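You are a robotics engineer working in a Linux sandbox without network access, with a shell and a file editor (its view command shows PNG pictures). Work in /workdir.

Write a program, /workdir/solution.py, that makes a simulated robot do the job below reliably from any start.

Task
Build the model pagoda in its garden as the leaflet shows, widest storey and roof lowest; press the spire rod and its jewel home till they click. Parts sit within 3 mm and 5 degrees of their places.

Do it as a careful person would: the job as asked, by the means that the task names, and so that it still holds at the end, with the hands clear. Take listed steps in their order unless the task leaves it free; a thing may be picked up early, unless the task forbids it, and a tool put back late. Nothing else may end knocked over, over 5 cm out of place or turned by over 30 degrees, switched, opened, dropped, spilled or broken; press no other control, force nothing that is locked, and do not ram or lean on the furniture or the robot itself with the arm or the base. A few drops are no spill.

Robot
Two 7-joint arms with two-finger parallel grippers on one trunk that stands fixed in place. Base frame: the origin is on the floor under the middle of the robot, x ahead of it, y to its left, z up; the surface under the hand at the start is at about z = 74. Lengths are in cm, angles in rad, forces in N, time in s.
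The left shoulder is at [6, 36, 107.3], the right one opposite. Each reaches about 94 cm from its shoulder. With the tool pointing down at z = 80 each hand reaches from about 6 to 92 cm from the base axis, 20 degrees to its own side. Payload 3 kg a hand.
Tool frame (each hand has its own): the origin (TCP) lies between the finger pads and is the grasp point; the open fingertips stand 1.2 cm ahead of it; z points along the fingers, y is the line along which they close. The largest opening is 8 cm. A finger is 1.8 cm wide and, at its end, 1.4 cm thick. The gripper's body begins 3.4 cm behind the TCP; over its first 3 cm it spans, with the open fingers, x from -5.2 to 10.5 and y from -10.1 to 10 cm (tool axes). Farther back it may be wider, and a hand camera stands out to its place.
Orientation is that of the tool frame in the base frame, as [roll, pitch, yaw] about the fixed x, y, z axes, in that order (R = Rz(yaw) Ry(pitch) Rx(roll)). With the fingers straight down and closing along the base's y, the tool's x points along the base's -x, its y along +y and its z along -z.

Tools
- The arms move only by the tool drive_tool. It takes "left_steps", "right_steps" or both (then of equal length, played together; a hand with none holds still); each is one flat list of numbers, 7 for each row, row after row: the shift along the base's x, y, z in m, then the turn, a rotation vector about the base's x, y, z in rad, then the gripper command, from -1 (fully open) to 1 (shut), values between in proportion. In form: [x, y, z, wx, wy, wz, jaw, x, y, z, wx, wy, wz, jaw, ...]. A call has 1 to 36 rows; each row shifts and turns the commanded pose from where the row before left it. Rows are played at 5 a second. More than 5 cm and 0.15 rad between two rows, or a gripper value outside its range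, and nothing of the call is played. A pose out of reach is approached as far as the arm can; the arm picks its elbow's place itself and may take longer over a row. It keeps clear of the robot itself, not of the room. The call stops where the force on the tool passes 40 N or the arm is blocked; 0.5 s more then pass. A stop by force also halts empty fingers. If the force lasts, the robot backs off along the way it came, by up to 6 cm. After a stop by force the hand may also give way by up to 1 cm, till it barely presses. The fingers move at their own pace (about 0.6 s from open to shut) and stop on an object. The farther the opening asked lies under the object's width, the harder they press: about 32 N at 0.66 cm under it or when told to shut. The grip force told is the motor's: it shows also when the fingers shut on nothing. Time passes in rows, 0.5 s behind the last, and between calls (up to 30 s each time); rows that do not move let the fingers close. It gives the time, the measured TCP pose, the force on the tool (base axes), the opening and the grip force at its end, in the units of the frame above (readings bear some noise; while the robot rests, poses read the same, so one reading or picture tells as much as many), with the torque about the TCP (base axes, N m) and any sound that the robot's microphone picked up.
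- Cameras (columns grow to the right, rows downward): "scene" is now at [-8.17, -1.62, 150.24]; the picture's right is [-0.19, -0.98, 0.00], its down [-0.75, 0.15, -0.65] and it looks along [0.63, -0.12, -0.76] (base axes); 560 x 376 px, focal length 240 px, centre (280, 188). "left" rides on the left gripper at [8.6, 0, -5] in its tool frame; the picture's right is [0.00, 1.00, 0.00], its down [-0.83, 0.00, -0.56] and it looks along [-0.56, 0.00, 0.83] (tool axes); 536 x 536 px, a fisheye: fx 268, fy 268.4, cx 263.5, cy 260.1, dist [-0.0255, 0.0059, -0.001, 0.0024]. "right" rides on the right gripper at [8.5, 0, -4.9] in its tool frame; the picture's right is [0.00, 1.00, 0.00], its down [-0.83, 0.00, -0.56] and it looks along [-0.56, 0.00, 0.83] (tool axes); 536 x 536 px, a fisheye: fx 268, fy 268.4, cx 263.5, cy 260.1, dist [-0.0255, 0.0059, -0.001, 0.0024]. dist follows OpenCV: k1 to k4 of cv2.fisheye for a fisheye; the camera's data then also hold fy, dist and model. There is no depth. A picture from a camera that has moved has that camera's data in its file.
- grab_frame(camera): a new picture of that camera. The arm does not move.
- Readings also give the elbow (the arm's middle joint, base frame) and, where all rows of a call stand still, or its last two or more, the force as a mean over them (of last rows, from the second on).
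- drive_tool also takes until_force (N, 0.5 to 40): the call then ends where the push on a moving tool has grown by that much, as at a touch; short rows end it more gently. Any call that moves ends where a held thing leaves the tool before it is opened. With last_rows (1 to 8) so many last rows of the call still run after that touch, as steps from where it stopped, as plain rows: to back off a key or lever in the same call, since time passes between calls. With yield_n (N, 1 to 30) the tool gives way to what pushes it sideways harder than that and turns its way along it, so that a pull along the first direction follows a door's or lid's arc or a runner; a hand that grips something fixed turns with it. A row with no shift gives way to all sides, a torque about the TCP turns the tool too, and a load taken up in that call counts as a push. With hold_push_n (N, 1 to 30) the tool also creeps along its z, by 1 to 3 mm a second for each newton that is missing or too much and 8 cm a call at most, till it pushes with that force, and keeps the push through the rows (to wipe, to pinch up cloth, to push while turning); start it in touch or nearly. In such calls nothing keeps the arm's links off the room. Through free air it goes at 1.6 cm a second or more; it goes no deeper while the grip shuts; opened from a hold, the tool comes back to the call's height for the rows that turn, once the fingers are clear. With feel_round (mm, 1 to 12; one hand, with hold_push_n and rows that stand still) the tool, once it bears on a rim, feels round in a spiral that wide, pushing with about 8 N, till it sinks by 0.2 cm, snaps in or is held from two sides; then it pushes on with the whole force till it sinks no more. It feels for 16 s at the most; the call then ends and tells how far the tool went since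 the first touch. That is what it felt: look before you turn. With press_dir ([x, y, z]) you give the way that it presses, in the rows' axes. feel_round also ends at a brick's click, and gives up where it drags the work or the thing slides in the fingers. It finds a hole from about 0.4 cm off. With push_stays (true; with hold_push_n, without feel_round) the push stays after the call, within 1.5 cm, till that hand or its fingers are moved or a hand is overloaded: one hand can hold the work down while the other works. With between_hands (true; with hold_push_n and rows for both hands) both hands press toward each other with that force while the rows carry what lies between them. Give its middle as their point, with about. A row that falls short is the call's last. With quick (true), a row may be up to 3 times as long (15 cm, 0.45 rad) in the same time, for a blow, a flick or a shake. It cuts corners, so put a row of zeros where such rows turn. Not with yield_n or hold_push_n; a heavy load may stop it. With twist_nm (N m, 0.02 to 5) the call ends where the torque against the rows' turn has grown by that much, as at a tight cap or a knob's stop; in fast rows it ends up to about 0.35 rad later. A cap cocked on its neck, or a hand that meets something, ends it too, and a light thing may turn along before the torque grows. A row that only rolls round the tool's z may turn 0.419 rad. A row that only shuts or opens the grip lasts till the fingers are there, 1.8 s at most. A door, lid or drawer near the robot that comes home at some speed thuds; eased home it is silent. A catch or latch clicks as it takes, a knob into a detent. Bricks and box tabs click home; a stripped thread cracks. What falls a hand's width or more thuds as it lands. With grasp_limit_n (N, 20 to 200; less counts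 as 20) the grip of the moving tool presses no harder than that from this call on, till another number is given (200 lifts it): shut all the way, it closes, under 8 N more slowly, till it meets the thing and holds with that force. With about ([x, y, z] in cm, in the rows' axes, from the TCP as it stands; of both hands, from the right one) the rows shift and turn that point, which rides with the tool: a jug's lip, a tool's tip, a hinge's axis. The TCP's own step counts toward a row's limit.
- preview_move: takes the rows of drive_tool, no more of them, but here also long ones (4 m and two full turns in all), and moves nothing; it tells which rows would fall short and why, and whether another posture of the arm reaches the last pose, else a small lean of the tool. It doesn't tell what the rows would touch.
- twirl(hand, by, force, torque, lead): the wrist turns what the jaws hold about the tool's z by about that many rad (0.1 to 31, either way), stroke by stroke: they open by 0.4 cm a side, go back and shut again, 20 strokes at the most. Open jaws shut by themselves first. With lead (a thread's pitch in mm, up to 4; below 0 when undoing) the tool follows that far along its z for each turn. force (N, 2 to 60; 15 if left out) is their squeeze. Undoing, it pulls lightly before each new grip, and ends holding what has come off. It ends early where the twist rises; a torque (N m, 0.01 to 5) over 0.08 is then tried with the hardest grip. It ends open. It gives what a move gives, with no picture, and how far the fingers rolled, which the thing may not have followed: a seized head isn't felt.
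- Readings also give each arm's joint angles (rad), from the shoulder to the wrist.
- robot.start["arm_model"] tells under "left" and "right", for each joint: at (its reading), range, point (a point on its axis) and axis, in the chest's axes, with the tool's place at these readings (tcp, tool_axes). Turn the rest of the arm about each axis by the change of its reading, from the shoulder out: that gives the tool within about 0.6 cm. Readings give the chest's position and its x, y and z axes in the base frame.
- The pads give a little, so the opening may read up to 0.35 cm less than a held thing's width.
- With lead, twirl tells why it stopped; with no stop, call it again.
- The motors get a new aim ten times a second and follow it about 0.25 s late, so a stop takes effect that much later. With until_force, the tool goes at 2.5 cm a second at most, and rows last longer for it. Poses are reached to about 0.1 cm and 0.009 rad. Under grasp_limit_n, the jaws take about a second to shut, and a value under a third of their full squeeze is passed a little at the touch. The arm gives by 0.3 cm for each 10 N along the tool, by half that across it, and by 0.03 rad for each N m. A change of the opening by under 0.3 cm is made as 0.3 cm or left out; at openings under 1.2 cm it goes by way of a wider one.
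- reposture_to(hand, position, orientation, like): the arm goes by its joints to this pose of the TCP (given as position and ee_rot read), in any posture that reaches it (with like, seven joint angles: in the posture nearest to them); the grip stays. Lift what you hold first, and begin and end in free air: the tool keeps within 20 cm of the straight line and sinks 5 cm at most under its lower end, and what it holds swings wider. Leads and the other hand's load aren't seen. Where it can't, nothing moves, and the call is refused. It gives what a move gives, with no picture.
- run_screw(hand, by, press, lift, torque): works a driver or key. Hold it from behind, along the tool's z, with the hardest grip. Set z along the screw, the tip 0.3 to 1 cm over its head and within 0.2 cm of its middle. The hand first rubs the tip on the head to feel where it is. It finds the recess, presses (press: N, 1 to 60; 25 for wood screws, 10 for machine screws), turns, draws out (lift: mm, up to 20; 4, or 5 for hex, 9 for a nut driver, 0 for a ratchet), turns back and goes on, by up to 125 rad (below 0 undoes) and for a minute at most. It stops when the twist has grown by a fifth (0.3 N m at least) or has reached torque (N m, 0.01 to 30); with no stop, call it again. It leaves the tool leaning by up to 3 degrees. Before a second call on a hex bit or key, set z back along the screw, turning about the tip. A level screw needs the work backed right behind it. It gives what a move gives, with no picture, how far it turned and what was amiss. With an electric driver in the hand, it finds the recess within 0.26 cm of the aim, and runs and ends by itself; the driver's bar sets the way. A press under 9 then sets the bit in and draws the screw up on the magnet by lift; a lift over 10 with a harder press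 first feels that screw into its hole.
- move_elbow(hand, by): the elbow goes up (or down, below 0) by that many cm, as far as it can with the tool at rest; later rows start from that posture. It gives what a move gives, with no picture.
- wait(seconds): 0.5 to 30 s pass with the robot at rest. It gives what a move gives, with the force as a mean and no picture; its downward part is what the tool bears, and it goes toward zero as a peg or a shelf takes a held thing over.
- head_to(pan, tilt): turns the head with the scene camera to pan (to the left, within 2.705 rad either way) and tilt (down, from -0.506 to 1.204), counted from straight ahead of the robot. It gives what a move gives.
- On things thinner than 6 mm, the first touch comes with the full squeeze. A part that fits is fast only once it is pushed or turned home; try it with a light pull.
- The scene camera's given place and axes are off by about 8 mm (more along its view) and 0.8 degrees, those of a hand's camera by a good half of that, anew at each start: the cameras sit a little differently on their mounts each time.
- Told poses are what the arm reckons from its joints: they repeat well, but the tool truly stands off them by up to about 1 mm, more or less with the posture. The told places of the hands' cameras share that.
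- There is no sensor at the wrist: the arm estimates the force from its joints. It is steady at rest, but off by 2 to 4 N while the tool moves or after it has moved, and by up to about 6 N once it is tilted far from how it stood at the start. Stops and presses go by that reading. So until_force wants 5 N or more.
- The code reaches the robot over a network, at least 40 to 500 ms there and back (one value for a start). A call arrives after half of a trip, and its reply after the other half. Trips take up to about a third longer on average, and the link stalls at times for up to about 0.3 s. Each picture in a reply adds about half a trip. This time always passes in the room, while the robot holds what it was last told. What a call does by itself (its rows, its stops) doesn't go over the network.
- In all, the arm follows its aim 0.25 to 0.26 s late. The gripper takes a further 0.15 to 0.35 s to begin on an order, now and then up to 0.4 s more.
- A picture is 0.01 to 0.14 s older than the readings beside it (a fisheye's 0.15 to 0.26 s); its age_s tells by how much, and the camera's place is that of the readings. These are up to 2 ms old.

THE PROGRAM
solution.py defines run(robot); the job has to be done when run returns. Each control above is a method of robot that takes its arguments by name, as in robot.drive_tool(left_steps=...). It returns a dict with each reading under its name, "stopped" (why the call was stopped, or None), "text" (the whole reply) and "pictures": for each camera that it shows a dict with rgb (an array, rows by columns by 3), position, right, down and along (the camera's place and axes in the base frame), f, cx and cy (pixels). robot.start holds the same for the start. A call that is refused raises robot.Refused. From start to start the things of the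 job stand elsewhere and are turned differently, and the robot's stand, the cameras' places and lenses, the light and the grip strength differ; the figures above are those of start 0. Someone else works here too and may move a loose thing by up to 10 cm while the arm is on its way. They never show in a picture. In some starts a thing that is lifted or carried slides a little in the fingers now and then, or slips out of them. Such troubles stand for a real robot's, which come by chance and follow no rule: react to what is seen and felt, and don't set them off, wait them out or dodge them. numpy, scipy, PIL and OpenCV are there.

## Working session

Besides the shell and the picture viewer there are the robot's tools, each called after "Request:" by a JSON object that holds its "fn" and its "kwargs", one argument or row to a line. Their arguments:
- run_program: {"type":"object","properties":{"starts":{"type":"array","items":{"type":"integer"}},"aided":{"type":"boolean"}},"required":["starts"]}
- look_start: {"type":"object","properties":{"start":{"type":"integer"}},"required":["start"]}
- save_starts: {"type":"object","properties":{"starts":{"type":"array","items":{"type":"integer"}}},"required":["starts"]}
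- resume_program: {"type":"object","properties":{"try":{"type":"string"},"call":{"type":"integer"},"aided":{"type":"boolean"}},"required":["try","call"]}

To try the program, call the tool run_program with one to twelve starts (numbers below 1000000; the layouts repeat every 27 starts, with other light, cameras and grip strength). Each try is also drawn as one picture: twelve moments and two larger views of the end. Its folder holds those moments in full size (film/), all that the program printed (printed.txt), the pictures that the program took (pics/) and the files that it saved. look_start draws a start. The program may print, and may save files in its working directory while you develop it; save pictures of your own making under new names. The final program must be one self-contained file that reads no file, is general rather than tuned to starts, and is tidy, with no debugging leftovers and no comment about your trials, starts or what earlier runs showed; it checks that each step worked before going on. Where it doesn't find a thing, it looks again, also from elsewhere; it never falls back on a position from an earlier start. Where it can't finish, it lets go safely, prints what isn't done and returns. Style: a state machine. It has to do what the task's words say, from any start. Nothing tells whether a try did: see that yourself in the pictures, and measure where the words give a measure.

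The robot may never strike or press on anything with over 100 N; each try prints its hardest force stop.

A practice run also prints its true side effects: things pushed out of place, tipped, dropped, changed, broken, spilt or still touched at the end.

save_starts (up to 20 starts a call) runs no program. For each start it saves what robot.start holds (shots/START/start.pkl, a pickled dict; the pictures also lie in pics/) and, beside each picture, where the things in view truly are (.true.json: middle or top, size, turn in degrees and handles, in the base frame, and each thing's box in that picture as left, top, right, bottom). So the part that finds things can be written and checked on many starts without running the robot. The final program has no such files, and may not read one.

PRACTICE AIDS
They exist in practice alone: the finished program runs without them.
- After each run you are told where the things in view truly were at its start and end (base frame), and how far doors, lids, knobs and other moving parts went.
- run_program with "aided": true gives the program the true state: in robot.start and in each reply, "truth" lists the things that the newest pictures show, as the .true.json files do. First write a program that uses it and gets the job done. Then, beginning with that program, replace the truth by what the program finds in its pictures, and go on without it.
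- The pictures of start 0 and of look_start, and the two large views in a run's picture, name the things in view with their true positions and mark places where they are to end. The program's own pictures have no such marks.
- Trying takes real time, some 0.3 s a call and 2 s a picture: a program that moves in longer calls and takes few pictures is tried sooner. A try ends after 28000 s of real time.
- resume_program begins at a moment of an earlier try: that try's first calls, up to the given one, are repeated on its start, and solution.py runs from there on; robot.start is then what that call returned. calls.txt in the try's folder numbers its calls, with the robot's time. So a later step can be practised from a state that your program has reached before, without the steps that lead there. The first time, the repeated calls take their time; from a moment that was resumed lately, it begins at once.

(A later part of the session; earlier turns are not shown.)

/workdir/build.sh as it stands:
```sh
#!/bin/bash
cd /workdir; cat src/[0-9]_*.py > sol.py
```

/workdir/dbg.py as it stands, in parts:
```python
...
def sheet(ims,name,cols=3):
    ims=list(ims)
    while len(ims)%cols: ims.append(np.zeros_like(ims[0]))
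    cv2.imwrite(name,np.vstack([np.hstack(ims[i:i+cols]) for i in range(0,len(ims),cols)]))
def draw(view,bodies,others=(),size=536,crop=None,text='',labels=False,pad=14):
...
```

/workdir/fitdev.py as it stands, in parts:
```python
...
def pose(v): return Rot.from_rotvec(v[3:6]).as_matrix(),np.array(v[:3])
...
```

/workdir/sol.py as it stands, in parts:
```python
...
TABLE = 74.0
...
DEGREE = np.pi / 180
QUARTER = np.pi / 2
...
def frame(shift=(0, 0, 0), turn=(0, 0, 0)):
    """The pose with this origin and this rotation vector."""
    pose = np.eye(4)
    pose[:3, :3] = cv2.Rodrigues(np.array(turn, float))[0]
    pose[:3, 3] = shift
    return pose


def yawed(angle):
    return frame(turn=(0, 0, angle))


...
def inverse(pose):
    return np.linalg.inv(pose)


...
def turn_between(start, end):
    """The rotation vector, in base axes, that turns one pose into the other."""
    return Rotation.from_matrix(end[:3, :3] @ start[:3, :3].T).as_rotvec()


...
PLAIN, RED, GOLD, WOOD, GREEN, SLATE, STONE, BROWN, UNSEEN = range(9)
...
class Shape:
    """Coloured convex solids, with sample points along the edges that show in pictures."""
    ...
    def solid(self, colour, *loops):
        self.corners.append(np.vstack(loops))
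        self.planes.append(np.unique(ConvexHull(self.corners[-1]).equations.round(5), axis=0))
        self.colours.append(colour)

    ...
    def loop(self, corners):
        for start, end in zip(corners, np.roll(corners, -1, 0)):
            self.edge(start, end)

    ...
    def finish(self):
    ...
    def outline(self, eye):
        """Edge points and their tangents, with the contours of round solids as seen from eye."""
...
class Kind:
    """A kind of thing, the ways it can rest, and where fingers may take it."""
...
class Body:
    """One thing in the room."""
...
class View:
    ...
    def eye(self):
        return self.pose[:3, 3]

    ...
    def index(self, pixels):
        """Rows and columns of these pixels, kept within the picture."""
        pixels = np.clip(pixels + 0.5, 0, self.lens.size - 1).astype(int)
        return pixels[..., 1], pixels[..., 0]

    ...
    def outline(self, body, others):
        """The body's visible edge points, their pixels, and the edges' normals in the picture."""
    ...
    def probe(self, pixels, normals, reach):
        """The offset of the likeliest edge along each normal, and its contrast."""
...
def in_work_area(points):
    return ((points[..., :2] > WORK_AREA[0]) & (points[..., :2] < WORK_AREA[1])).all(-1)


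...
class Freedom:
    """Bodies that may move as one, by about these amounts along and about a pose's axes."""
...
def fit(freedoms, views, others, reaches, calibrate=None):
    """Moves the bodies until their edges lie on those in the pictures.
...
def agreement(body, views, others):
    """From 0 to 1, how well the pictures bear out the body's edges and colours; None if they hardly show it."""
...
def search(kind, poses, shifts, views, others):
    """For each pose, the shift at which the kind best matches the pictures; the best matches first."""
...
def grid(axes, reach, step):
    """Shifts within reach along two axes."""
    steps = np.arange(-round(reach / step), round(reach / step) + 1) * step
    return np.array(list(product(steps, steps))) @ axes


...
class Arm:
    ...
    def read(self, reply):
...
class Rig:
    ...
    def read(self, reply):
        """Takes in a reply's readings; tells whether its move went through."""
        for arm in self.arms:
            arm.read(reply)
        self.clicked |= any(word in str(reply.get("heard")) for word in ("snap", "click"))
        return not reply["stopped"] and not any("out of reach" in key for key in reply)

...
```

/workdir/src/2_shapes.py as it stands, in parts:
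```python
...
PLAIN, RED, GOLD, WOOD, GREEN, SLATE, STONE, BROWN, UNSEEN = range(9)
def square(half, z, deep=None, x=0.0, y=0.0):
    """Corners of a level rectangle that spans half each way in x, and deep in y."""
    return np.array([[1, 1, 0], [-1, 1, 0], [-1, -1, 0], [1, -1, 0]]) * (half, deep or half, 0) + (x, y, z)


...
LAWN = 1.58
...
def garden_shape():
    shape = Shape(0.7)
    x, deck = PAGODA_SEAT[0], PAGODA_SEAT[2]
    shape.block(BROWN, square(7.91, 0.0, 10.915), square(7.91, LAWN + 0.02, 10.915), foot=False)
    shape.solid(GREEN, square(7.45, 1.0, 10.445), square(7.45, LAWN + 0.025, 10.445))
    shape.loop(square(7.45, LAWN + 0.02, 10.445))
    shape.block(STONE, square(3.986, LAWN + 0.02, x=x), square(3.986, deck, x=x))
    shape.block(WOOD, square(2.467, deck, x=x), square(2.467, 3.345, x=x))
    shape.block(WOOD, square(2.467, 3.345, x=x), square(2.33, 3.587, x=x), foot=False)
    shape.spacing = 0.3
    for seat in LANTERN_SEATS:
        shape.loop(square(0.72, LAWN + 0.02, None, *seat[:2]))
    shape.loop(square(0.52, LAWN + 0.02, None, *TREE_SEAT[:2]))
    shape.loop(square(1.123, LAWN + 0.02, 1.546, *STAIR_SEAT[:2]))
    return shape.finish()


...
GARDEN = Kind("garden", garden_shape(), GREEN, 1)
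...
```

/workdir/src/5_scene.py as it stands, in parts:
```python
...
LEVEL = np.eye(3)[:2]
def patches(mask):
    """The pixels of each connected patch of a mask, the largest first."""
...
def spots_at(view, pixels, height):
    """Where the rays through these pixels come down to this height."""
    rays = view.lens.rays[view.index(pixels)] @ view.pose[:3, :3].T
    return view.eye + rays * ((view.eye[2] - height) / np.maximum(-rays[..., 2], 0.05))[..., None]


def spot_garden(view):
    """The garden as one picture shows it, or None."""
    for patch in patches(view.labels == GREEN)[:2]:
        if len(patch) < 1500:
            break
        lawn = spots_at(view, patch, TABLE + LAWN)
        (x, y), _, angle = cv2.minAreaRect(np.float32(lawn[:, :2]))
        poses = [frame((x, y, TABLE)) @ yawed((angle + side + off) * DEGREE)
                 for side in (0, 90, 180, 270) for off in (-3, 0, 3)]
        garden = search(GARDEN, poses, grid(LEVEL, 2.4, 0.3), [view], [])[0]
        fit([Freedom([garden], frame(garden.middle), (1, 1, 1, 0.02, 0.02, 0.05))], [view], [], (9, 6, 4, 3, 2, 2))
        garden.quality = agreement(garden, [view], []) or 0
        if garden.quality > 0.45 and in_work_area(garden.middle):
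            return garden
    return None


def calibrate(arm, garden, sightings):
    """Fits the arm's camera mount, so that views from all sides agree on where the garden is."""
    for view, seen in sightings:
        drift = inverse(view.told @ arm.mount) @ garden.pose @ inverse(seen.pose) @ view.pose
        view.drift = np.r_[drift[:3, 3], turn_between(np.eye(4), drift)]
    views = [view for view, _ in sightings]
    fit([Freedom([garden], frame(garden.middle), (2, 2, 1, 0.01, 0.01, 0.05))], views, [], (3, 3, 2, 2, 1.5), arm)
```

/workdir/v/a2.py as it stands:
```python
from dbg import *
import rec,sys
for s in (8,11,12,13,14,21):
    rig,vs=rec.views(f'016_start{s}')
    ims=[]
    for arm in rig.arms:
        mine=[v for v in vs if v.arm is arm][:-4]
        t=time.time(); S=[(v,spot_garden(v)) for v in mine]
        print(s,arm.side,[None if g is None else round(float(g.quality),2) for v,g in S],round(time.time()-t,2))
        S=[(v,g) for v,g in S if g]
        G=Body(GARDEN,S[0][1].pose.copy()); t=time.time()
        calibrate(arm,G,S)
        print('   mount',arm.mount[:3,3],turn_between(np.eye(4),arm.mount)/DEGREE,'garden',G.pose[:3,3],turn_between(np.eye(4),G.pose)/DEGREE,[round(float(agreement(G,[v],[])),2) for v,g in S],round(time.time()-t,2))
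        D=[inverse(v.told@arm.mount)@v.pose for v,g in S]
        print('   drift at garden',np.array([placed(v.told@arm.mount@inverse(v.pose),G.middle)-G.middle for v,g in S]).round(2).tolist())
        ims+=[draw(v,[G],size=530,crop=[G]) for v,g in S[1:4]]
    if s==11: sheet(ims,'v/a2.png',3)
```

View /workdir/v/a2.png

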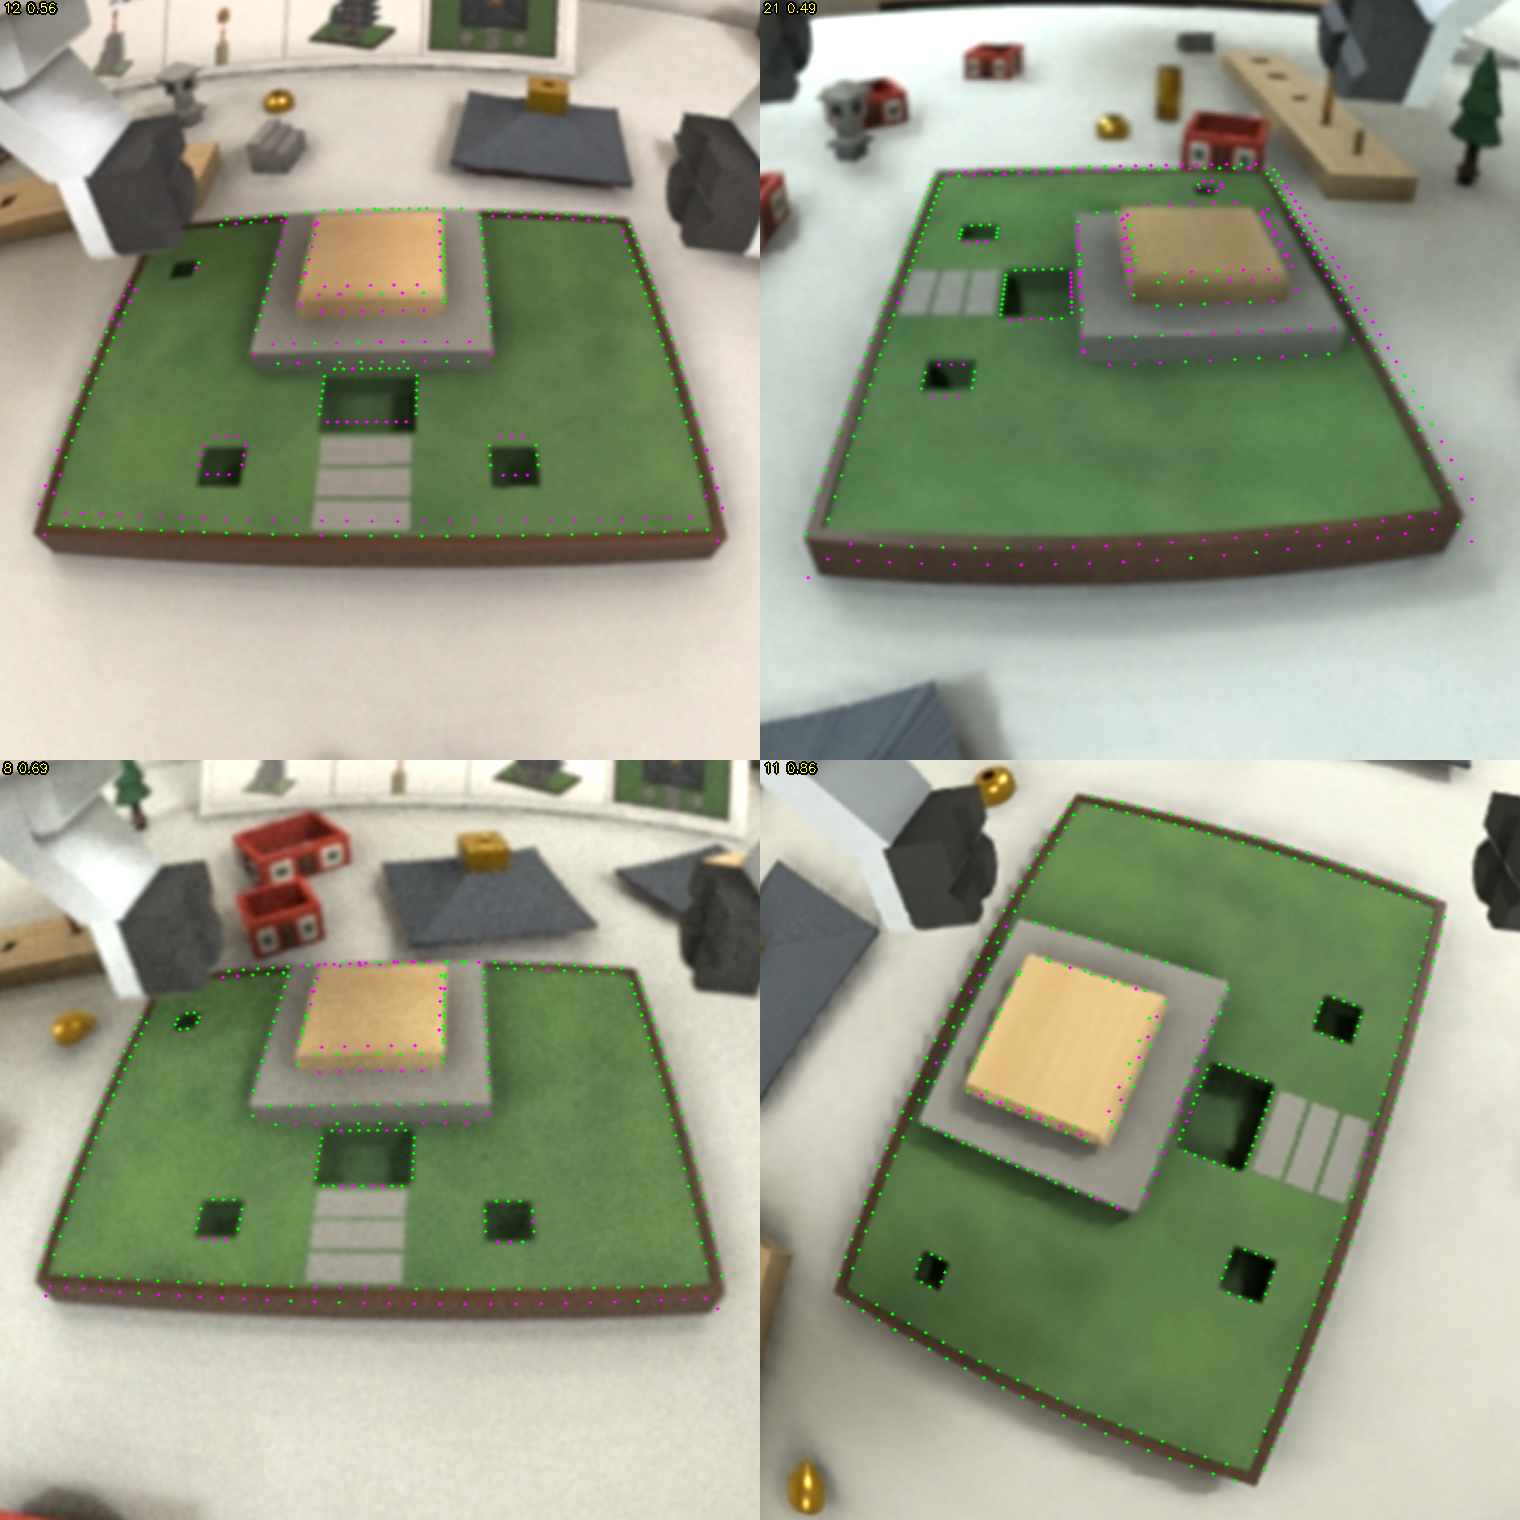

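```bash
cd /workdir && python - <<'EOF'
import re
p='src/2_shapes.py'; s=open(p).read()
s=s.replace("square(7.91, LAWN + 0.02, 10.915), foot=False)","square(7.91, LAWN + 0.02, 10.915))")
open(p,'w').write(s)
p='src/5_scene.py'; s=open(p).read()
a=s.index('def spot_garden'); s=s[:a]+'''def spot_garden(view):
    """The garden as one picture shows it, or None."""
    lawns = [patch for patch in patches(view.labels == GREEN)[:2] if len(patch) > 1500]
    matches = []
    for lawn, ground in product(lawns, TABLE + np.array([-1, 0, 1])):
        (x, y), _, angle = cv2.minAreaRect(np.float32(spots_at(view, lawn, ground + LAWN)[:, :2]))
        poses = [frame((x, y, ground)) @ yawed((angle + side + off) * DEGREE)
                 for side in (0, 90, 180, 270) for off in (-3, 0, 3)]
        garden = search(GARDEN, poses, grid(LEVEL, 2.4, 0.2), [view], [])[0]
        fit([Freedom([garden], frame(garden.middle), (1, 1, 1, 0.02, 0.02, 0.05))], [view], [], (6, 4, 3, 2, 2))
        garden.quality = agreement(garden, [view], []) or 0
        if garden.quality > 0.5 and in_work_area(garden.middle):
            matches.append(garden)
    return max(matches, key=lambda match: match.quality, default=None)


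def calibrate(arm, garden, sightings):
    """Fits the arm's camera mount, so that views from all sides agree on where the garden is."""
    views = [view for view, _ in sightings]
    for view, seen in sightings:
        drift = inverse(view.told @ arm.mount) @ garden.pose @ inverse(seen.pose) @ view.pose
        view.drift = np.r_[drift[:3, 3], turn_between(np.eye(4), drift)]
    for reaches in (3, 2), (4, 3, 2, 2, 1.5):
        fit([Freedom([garden], frame(garden.middle), (2, 2, 1, 0.01, 0.01, 0.05))], views, [], reaches, arm)
        for view in views:
            view.drift = np.zeros(6)
'''
open(p,'w').write(s)
EOF
./build.sh; python v/a2.py | grep -v drift
```

```text
8 right [0.82, 0.64, 0.79, 0.64, 0.7, 0.71] 2.49
   mount [-0.14 -0.22  0.2 ] [-0.67 -0.36 -0.27] garden [59.76 -5.07 73.89] [ 0.07 -0.2   0.21] [0.81, 0.64, 0.79, 0.64, 0.7, 0.71] 0.24
8 left [0.67, 0.85, 0.67, 0.76, 0.77] 2.11
   mount [ 0.08 -0.09 -0.37] [-0.16  0.06  0.05] garden [59.92 -5.03 74.03] [ 0.05 -0.12 -0.08] [0.67, 0.85, 0.67, 0.76, 0.77] 0.2
11 right [0.78, 0.71, 0.86, 0.73, 0.8, 0.83] 2.44
   mount [0.27 0.23 0.81] [-0.19  0.32 -0.32] garden [ 59.87 -25.13  74.01] [-0.04 -0.07 -0.03] [0.77, 0.71, 0.86, 0.72, 0.8, 0.83] 0.19
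11 left [0.69, 0.85, 0.72, 0.81] 1.9
   mount [-0.3   0.07 -0.45] [ 0.43 -0.01 -0.24] garden [ 59.97 -24.96  74.04] [-0.08 -0.09 -0.12] [0.7, 0.85, 0.72, 0.81] 0.13
12 right [0.75, 0.7, 0.83, 0.68, 0.57, 0.79] 2.7
   mount [-0.    0.07  0.73] [ 0.32 -0.05  0.04] garden [ 59.95 -19.93  74.01] [ 0.01 -0.06 -0.  ] [0.75, 0.7, 0.83, 0.68, 0.75, 0.78] 0.23
12 left [0.64, 0.81, 0.69, 0.77] 1.8
   mount [-0.29 -0.01  0.33] [ 0.02  0.3  -0.28] garden [ 59.88 -20.04  74.03] [-0.02 -0.08 -0.15] [0.64, 0.81, 0.69, 0.75] 0.14
13 right [0.74, 0.75, 0.83, 0.71, 0.76, 0.8] 2.57
   mount [-0.28 -0.11 -0.08] [ 0.05  0.1  -0.34] garden [ 59.97 -14.96  74.  ] [-0.02 -0.18  0.  ] [0.74, 0.75, 0.82, 0.71, 0.76, 0.79] 0.21
13 left [0.71, 0.85, 0.71, 0.81, 0.79] 2.26
   mount [ 0.1  -0.4  -0.52] [-0.15  0.55 -0.48] garden [ 59.85 -15.11  74.07] [-0.09 -0.14 -0.11] [0.71, 0.85, 0.71, 0.8, 0.79] 0.22
14 right [0.71, 0.7, 0.83, 0.7, 0.74, 0.78] 2.6
   mount [-0.14  0.29 -0.39] [0.48 0.1  0.31] garden [59.84 -5.15 73.98] [-0.   -0.04  0.04] [0.71, 0.71, 0.83, 0.7, 0.74, 0.77] 0.19
14 left [0.71, 0.89, None, 0.79, 0.85] 2.18
   mount [ 0.02 -0.4   0.58] [-0.29 -0.05  0.07] garden [59.91 -5.   73.93] [-0.04 -0.08  0.15] [0.71, 0.88, 0.79, 0.85] 0.13
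21 right [0.74, 0.68, 0.82, 0.68, 0.75, 0.73] 2.45
   mount [-0.    0.49 -0.17] [0.03 0.26 0.18] garden [ 60.   -15.07  74.02] [-0.02 -0.22  0.09] [0.74, 0.7, 0.81, 0.68, 0.74, 0.74] 0.21
21 left [0.69, 0.84, 0.73, 0.81, 0.82] 2.07
   mount [-0.14  0.12 -0.46] [ 0.24 -0.17  0.47] garden [ 59.93 -14.99  74.08] [-0.04 -0.17  0.08] [0.69, 0.85, 0.73, 0.81, 0.82] 0.2
```

```bash
cd /workdir && cat > v/a3.py <<'EOF'
from dbg import *
import rec,sys
ims=[]
for s,k in ((12,4),(14,12),(8,1),(11,3)):
    rig,vs=rec.views(f'016_start{s}')
    v=vs[k]; g=spot_garden(v)
    if g is None: ims.append(draw(v,[],size=760,labels=True))
    else: ims.append(draw(v,[g],size=760,crop=[g],text=f'{s} {g.quality:.2f}'))
sheet(ims,'v/a2.png',2)
EOF
python v/a3.py
```

```text
(no output)
```

View /workdir/v/a2.png

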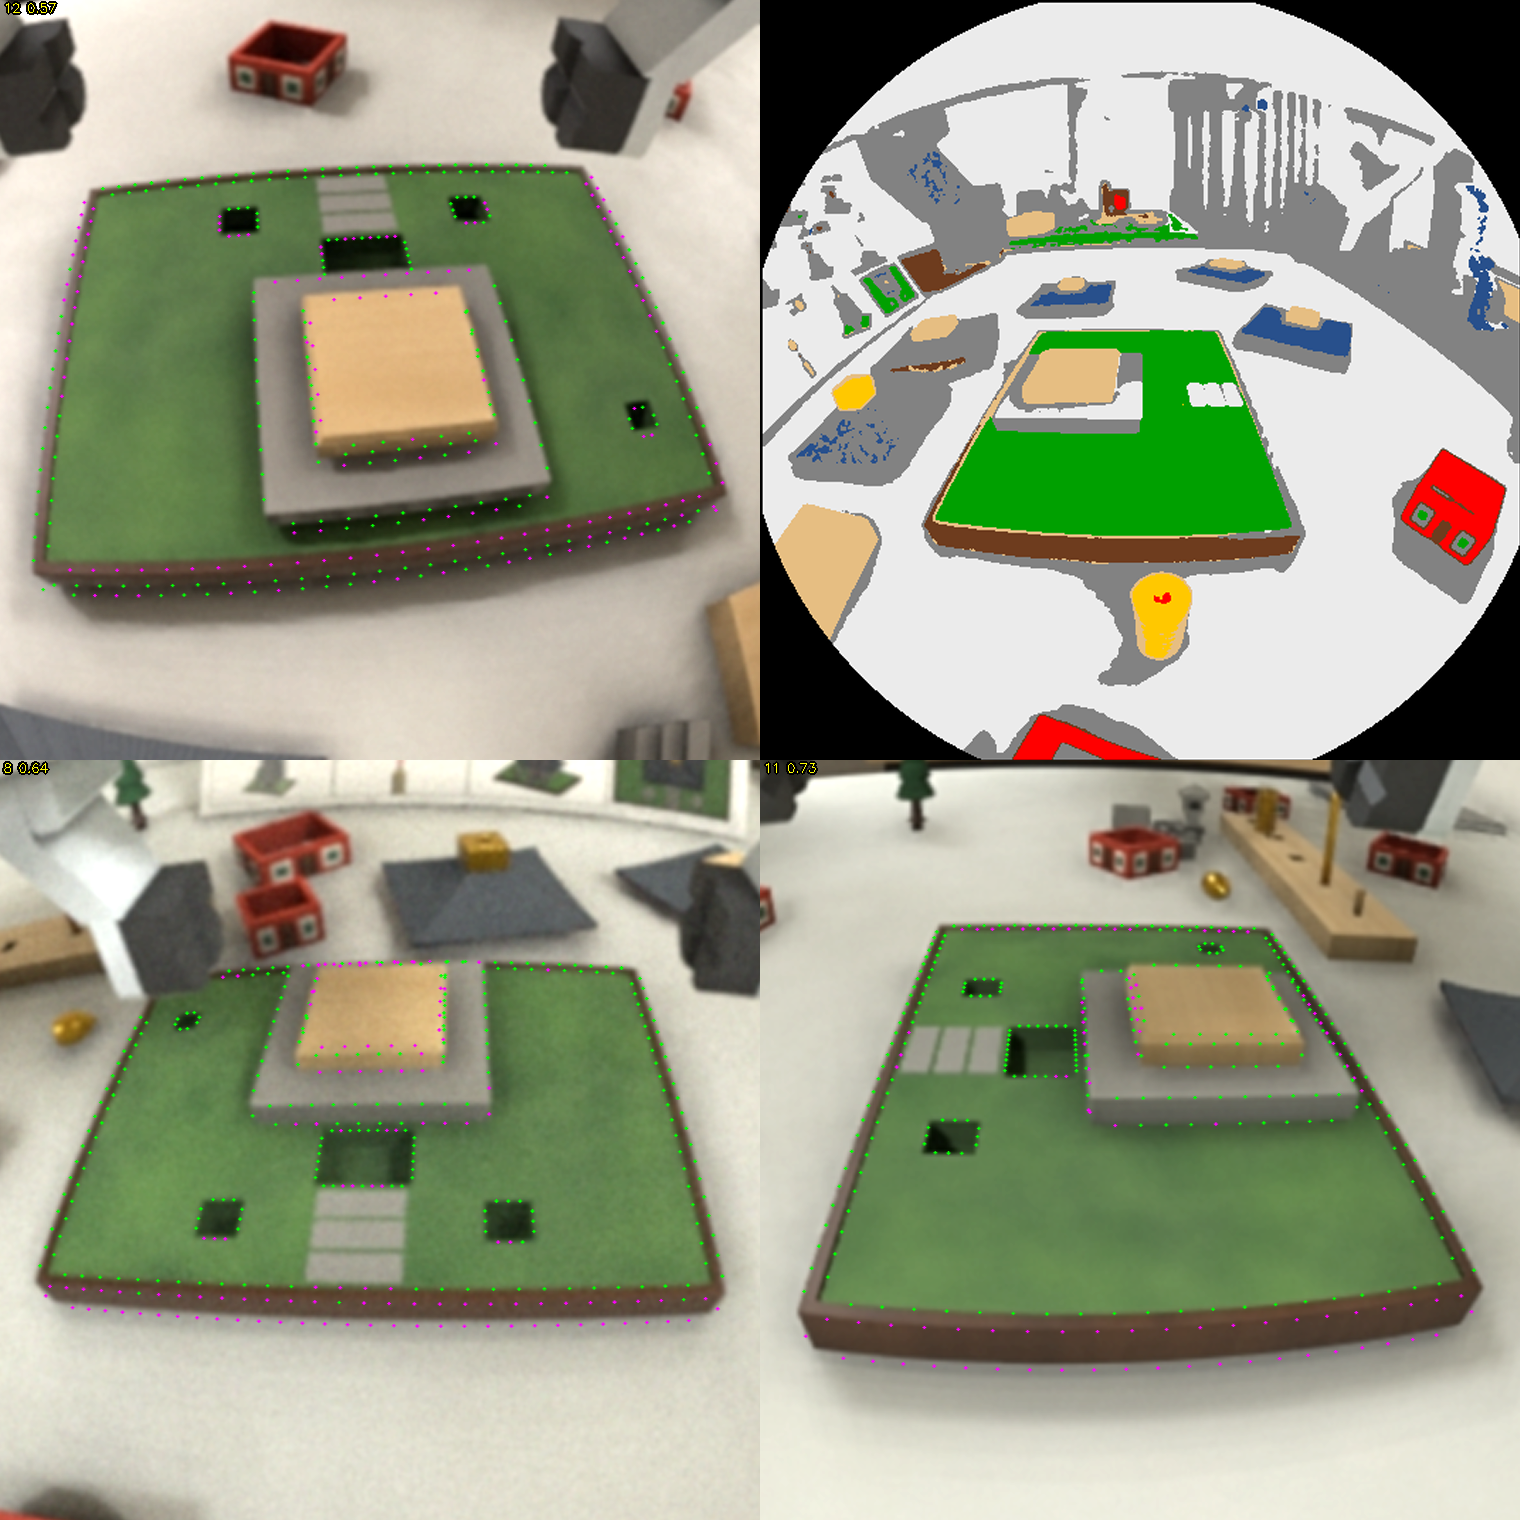

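```bash
cd /workdir && cat > v/a4.py <<'EOF'
from dbg import *
import rec,sys
rig,vs=rec.views('016_start14'); view=vs[12]
lawns = [patch for patch in patches(view.labels == GREEN)[:2] if len(patch) > 1500]
ims=[]
for lawn, ground in product(lawns, TABLE + np.array([-1, 0, 1])):
    (x, y), sz, angle = cv2.minAreaRect(np.float32(spots_at(view, lawn, ground + LAWN)[:, :2]))
    poses = [frame((x, y, ground)) @ yawed((angle + side + off) * DEGREE) for side in (0, 90, 180, 270) for off in (-3, 0, 3)]
    garden = search(GARDEN, poses, grid(LEVEL, 2.4, 0.2), [view], [])[0]
    print(len(lawn),x,y,sz,angle,garden.pose[:3,3],garden.quality); ims.append(draw(view,[garden],size=500,crop=[garden]))
    fit([Freedom([garden], frame(garden.middle), (1, 1, 1, 0.02, 0.02, 0.05))], [view], [], (6, 4, 3, 2, 2))
    print(garden.pose[:3,3],agreement(garden,[view],[])); ims.append(draw(view,[garden],size=500,crop=[garden]))
sheet(ims[:6:2]+ims[1:6:2],'v/a2.png',3)
for s,ks in ((11,(1,3,4,12)),(13,(1,3,4,12))):
  rig,vs=rec.views(f'016_start{s}')
  for k in ks:
    v=vs[k]; g=spot_garden(v); out=[]
    for z in np.arange(0,0.7,0.05):
        sh=Shape(0.7); sh.solid(BROWN,square(7.91,z,10.915),square(7.91,1.6,10.915)); sh.loop(square(7.91,z,10.915)); b=Body(Kind('x',sh.finish(),BROWN,1),g.pose)
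        _,px,n=v.outline(b,[]); o,c=v.probe(px,n,1); out.append((c*np.exp(-(o/.5)**2)).mean())
    print(s,k,np.round(out,0))
EOF
python v/a4.py
```

```text
21164 60.11903762817383 -7.3114118576049805 (17.048192977905273, 23.670886993408203) 0.1661885380744934 [61.32 -5.31 73.  ] 0.7173210680484772
[61.21 -5.07 73.05] 0.2053636459718457
21164 59.9757080078125 -5.655898094177246 (15.768301010131836, 21.893796920776367) 0.16618360579013824 [59.78 -5.66 74.  ] 0.9736745953559875
[59.83 -5.65 74.03] 0.44801139681464924
21164 59.8323974609375 -4.000391006469727 (14.488397598266602, 20.11669921875) 0.16617782413959503 [59.83 -3.8  75.  ] 0.9797743558883667
[59.95 -3.98 74.9 ] 0.45859024083176575
11 1 [ 0.  0.  1.  5. 17. 34. 41. 31. 14.  4.  1.  0.  0.  0.]
11 3 [ 0.  0.  0.  0.  8. 32. 37. 12.  1.  0.  0.  1.  1.  0.]
11 4 [ 2.  3.  4.  6.  7.  9. 10. 10.  9.  8.  6.  5.  3.  2.]
11 12 [ 0.  0.  0.  1.  8. 21. 20.  5.  0.  0.  0.  0.  0.  0.]
13 1 [ 0.  0.  1.  5. 15. 30. 41. 36. 22.  9.  2.  0.  0.  0.]
13 3 [ 0.  0.  0.  1. 12. 37. 30.  6.  0.  0.  0.  1.  2.  2.]
13 4 [1. 1. 1. 1. 1. 2. 2. 3. 3. 3. 2. 2. 1. 1.]
13 12 [ 0.  0.  0.  2. 11. 25. 18.  4.  0.  0.  0.  0.  0.  0.]
```

View /workdir/v/a2.png

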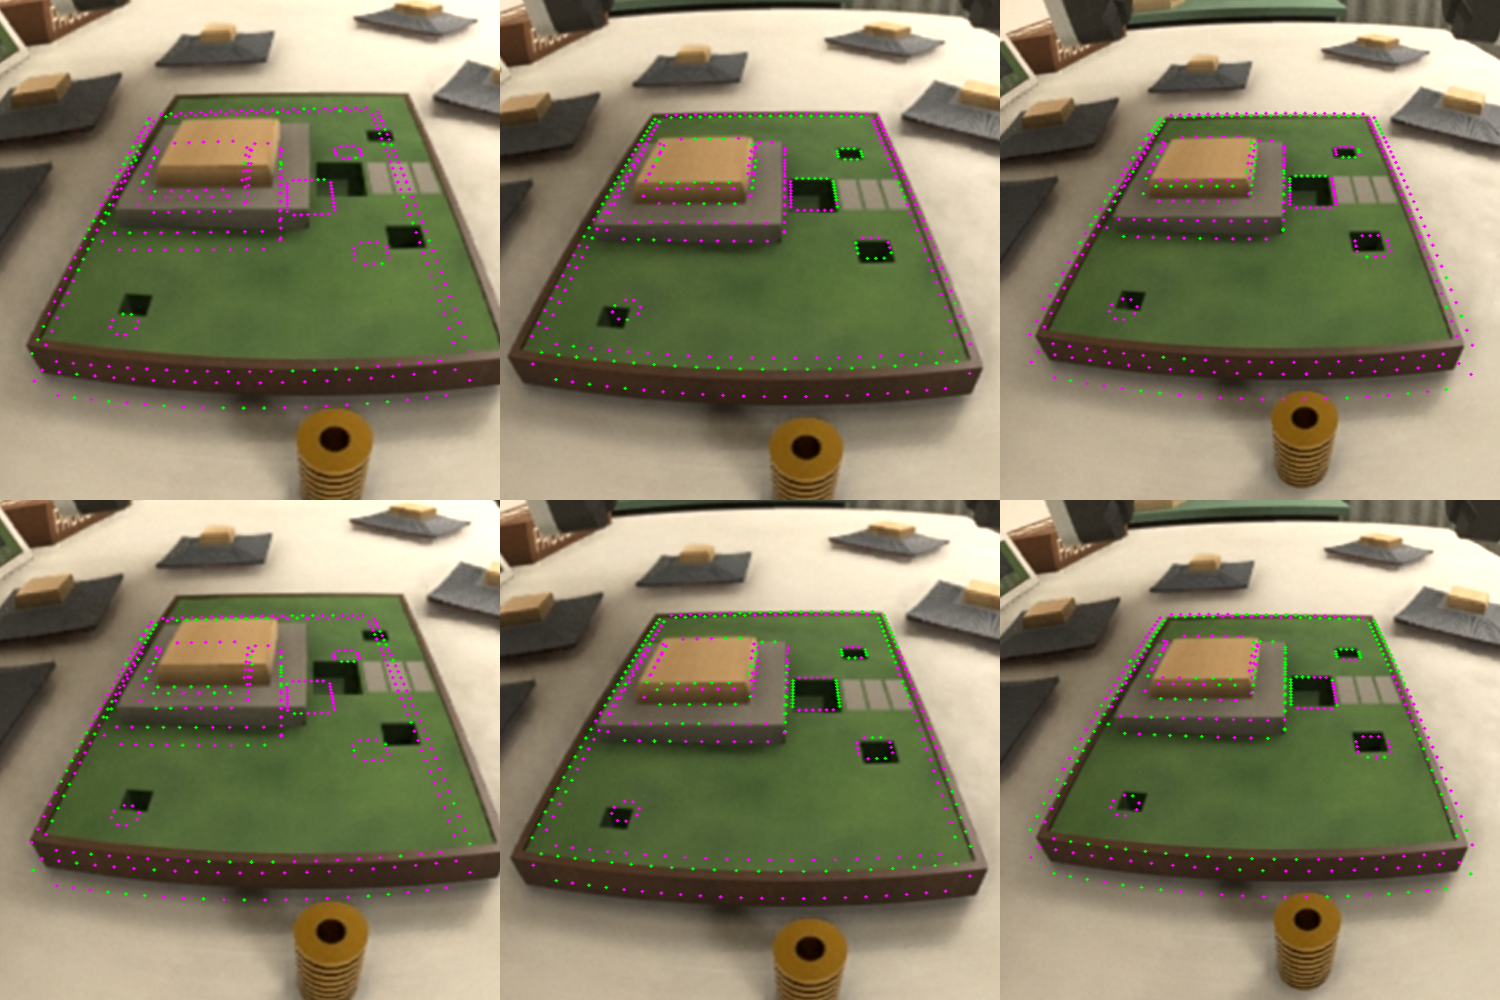

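```bash
cd /workdir && python - <<'EOF'
p='src/2_shapes.py'; s=open(p).read()
s=s.replace("square(7.91, 0.0, 10.915)","square(7.91, 0.28, 10.915)")
open(p,'w').write(s)
p='src/5_scene.py'; s=open(p).read()
a=s.index('def spot_garden'); b=s.index('def calibrate'); s=s[:a]+'''def spot_garden(view):
    """The garden as one picture shows it, or None."""
    lawns = [patch for patch in patches(view.labels == GREEN)[:2] if len(patch) > 1500]
    poses = []
    for lawn, ground in product(lawns, TABLE + np.linspace(-1.5, 1.5, 11)):
        (x, y), _, angle = cv2.minAreaRect(np.float32(spots_at(view, lawn, ground + LAWN)[:, :2]))
        poses += [frame((x, y, ground)) @ yawed(angle * DEGREE + side * QUARTER) for side in range(4)]
    matches = search(GARDEN, poses, grid(LEVEL, 1.2, 0.12), [view], [])[:4]
    for garden in matches:
        fit([Freedom([garden], frame(garden.middle), (1, 1, 1, 0.02, 0.02, 0.05))], [view], [], (5, 4, 3, 2, 2))
        garden.quality = in_work_area(garden.middle) and agreement(garden, [view], []) or 0
    return max((garden for garden in matches if garden.quality > 0.5), key=lambda match: match.quality, default=None)


'''+s[b:]
open(p,'w').write(s)
EOF
./build.sh; python v/a2.py | grep -v drift
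```

```text
8 right [0.82, 0.7, 0.79, 0.69, 0.7, 0.71] 2.9
   mount [-0.14 -0.22  0.17] [-0.69 -0.38 -0.26] garden [59.77 -5.07 73.92] [ 0.09 -0.18  0.21] [0.81, 0.69, 0.79, 0.69, 0.7, 0.71] 0.2
8 left [0.74, 0.85, 0.72, 0.76, 0.77] 2.24
   mount [ 0.08 -0.08 -0.4 ] [-0.14  0.07  0.05] garden [59.93 -5.03 74.05] [ 0.06 -0.15 -0.09] [0.74, 0.85, 0.72, 0.76, 0.76] 0.17
11 right [0.82, 0.79, 0.86, 0.78, 0.83, 0.85] 2.73
   mount [0.29 0.23 0.81] [-0.2   0.28 -0.26] garden [ 59.87 -25.14  74.02] [-0.05 -0.05 -0.09] [0.82, 0.78, 0.86, 0.78, 0.83, 0.85] 0.19
11 left [0.77, 0.85, 0.77, 0.81] 2.0
   mount [-0.29  0.06 -0.44] [ 0.43 -0.05 -0.18] garden [ 59.97 -24.97  74.03] [-0.09 -0.08 -0.17] [0.78, 0.85, 0.77, 0.81] 0.14
12 right [0.76, 0.78, 0.83, 0.73, 0.77, 0.79] 2.65
   mount [-0.    0.08  0.73] [ 0.33 -0.05  0.04] garden [ 59.96 -19.94  74.01] [ 0.01 -0.09  0.01] [0.76, 0.78, 0.83, 0.73, 0.77, 0.78] 0.2
12 left [0.72, 0.82, 0.74, 0.77] 1.71
   mount [-0.27 -0.    0.32] [ 0.02  0.26 -0.21] garden [ 59.88 -20.04  74.04] [-0.02 -0.08 -0.22] [0.72, 0.81, 0.73, 0.76] 0.12
13 right [0.76, 0.82, 0.83, 0.76, 0.77, 0.8] 2.46
   mount [-0.28 -0.11 -0.08] [ 0.06  0.1  -0.33] garden [ 59.97 -14.97  74.  ] [-0.02 -0.18 -0.01] [0.76, 0.82, 0.82, 0.75, 0.77, 0.79] 0.19
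13 left [0.79, 0.86, 0.75, 0.8, 0.79] 2.13
   mount [ 0.1  -0.41 -0.51] [-0.16  0.55 -0.5 ] garden [ 59.85 -15.11  74.06] [-0.11 -0.13 -0.1 ] [0.79, 0.86, 0.75, 0.79, 0.79] 0.18
14 right [0.76, 0.78, 0.83, 0.75, 0.76, 0.78] 2.51
   mount [-0.13  0.29 -0.39] [0.48 0.08 0.37] garden [59.84 -5.15 73.98] [-0.01 -0.03 -0.01] [0.77, 0.78, 0.82, 0.75, 0.76, 0.77] 0.21
14 left [0.78, 0.89, 0.76, 0.79, 0.85] 2.4
   mount [ 0.03 -0.36  0.49] [-0.28 -0.08  0.17] garden [59.91 -5.01 74.04] [-0.04 -0.09  0.05] [0.78, 0.88, 0.75, 0.79, 0.85] 0.19
21 right [0.76, 0.75, 0.82, 0.73, 0.77, 0.73] 2.74
   mount [ 0.01  0.49 -0.18] [0.03 0.24 0.2 ] garden [ 60.   -15.07  74.02] [-0.02 -0.21  0.06] [0.76, 0.77, 0.81, 0.73, 0.77, 0.74] 0.22
21 left [0.76, 0.84, 0.77, 0.81, 0.82] 2.17
   mount [-0.12  0.13 -0.47] [ 0.25 -0.22  0.56] garden [ 59.93 -14.99  74.09] [-0.04 -0.15 -0.02] [0.76, 0.84, 0.76, 0.82, 0.82] 0.17
```

```bash
cd /workdir && cat > v/a5.py <<'EOF'
from dbg import *
import rec,sys
ims=[]
for s,ks in ((11,(14,16)),(8,(15,17)),(21,(15,17))):
  rig,vs=rec.views(f'016_start{s}')
  for k in ks:
    v=vs[min(k,len(vs)-1)]
    light=np.log(cv2.GaussianBlur(v.image[...,1].astype(np.float32),(0,0),0.9)+6)
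    crisp=abs(light-cv2.GaussianBlur(light,(0,0),2.2))
    crisp=cv2.GaussianBlur(crisp,(0,0),2)
    a=draw(v,[],size=536); b=draw(v,[],size=536,labels=True)
    c=cv2.applyColorMap(np.clip(crisp*255/0.08,0,255).astype(np.uint8),cv2.COLORMAP_JET)[::-1,::-1]
    ims+=[x[90:500] for x in (a,b,c)]
sheet(ims[:12],'v/a2.png',3)
EOF
python v/a5.py
```

```text
(no output)
```

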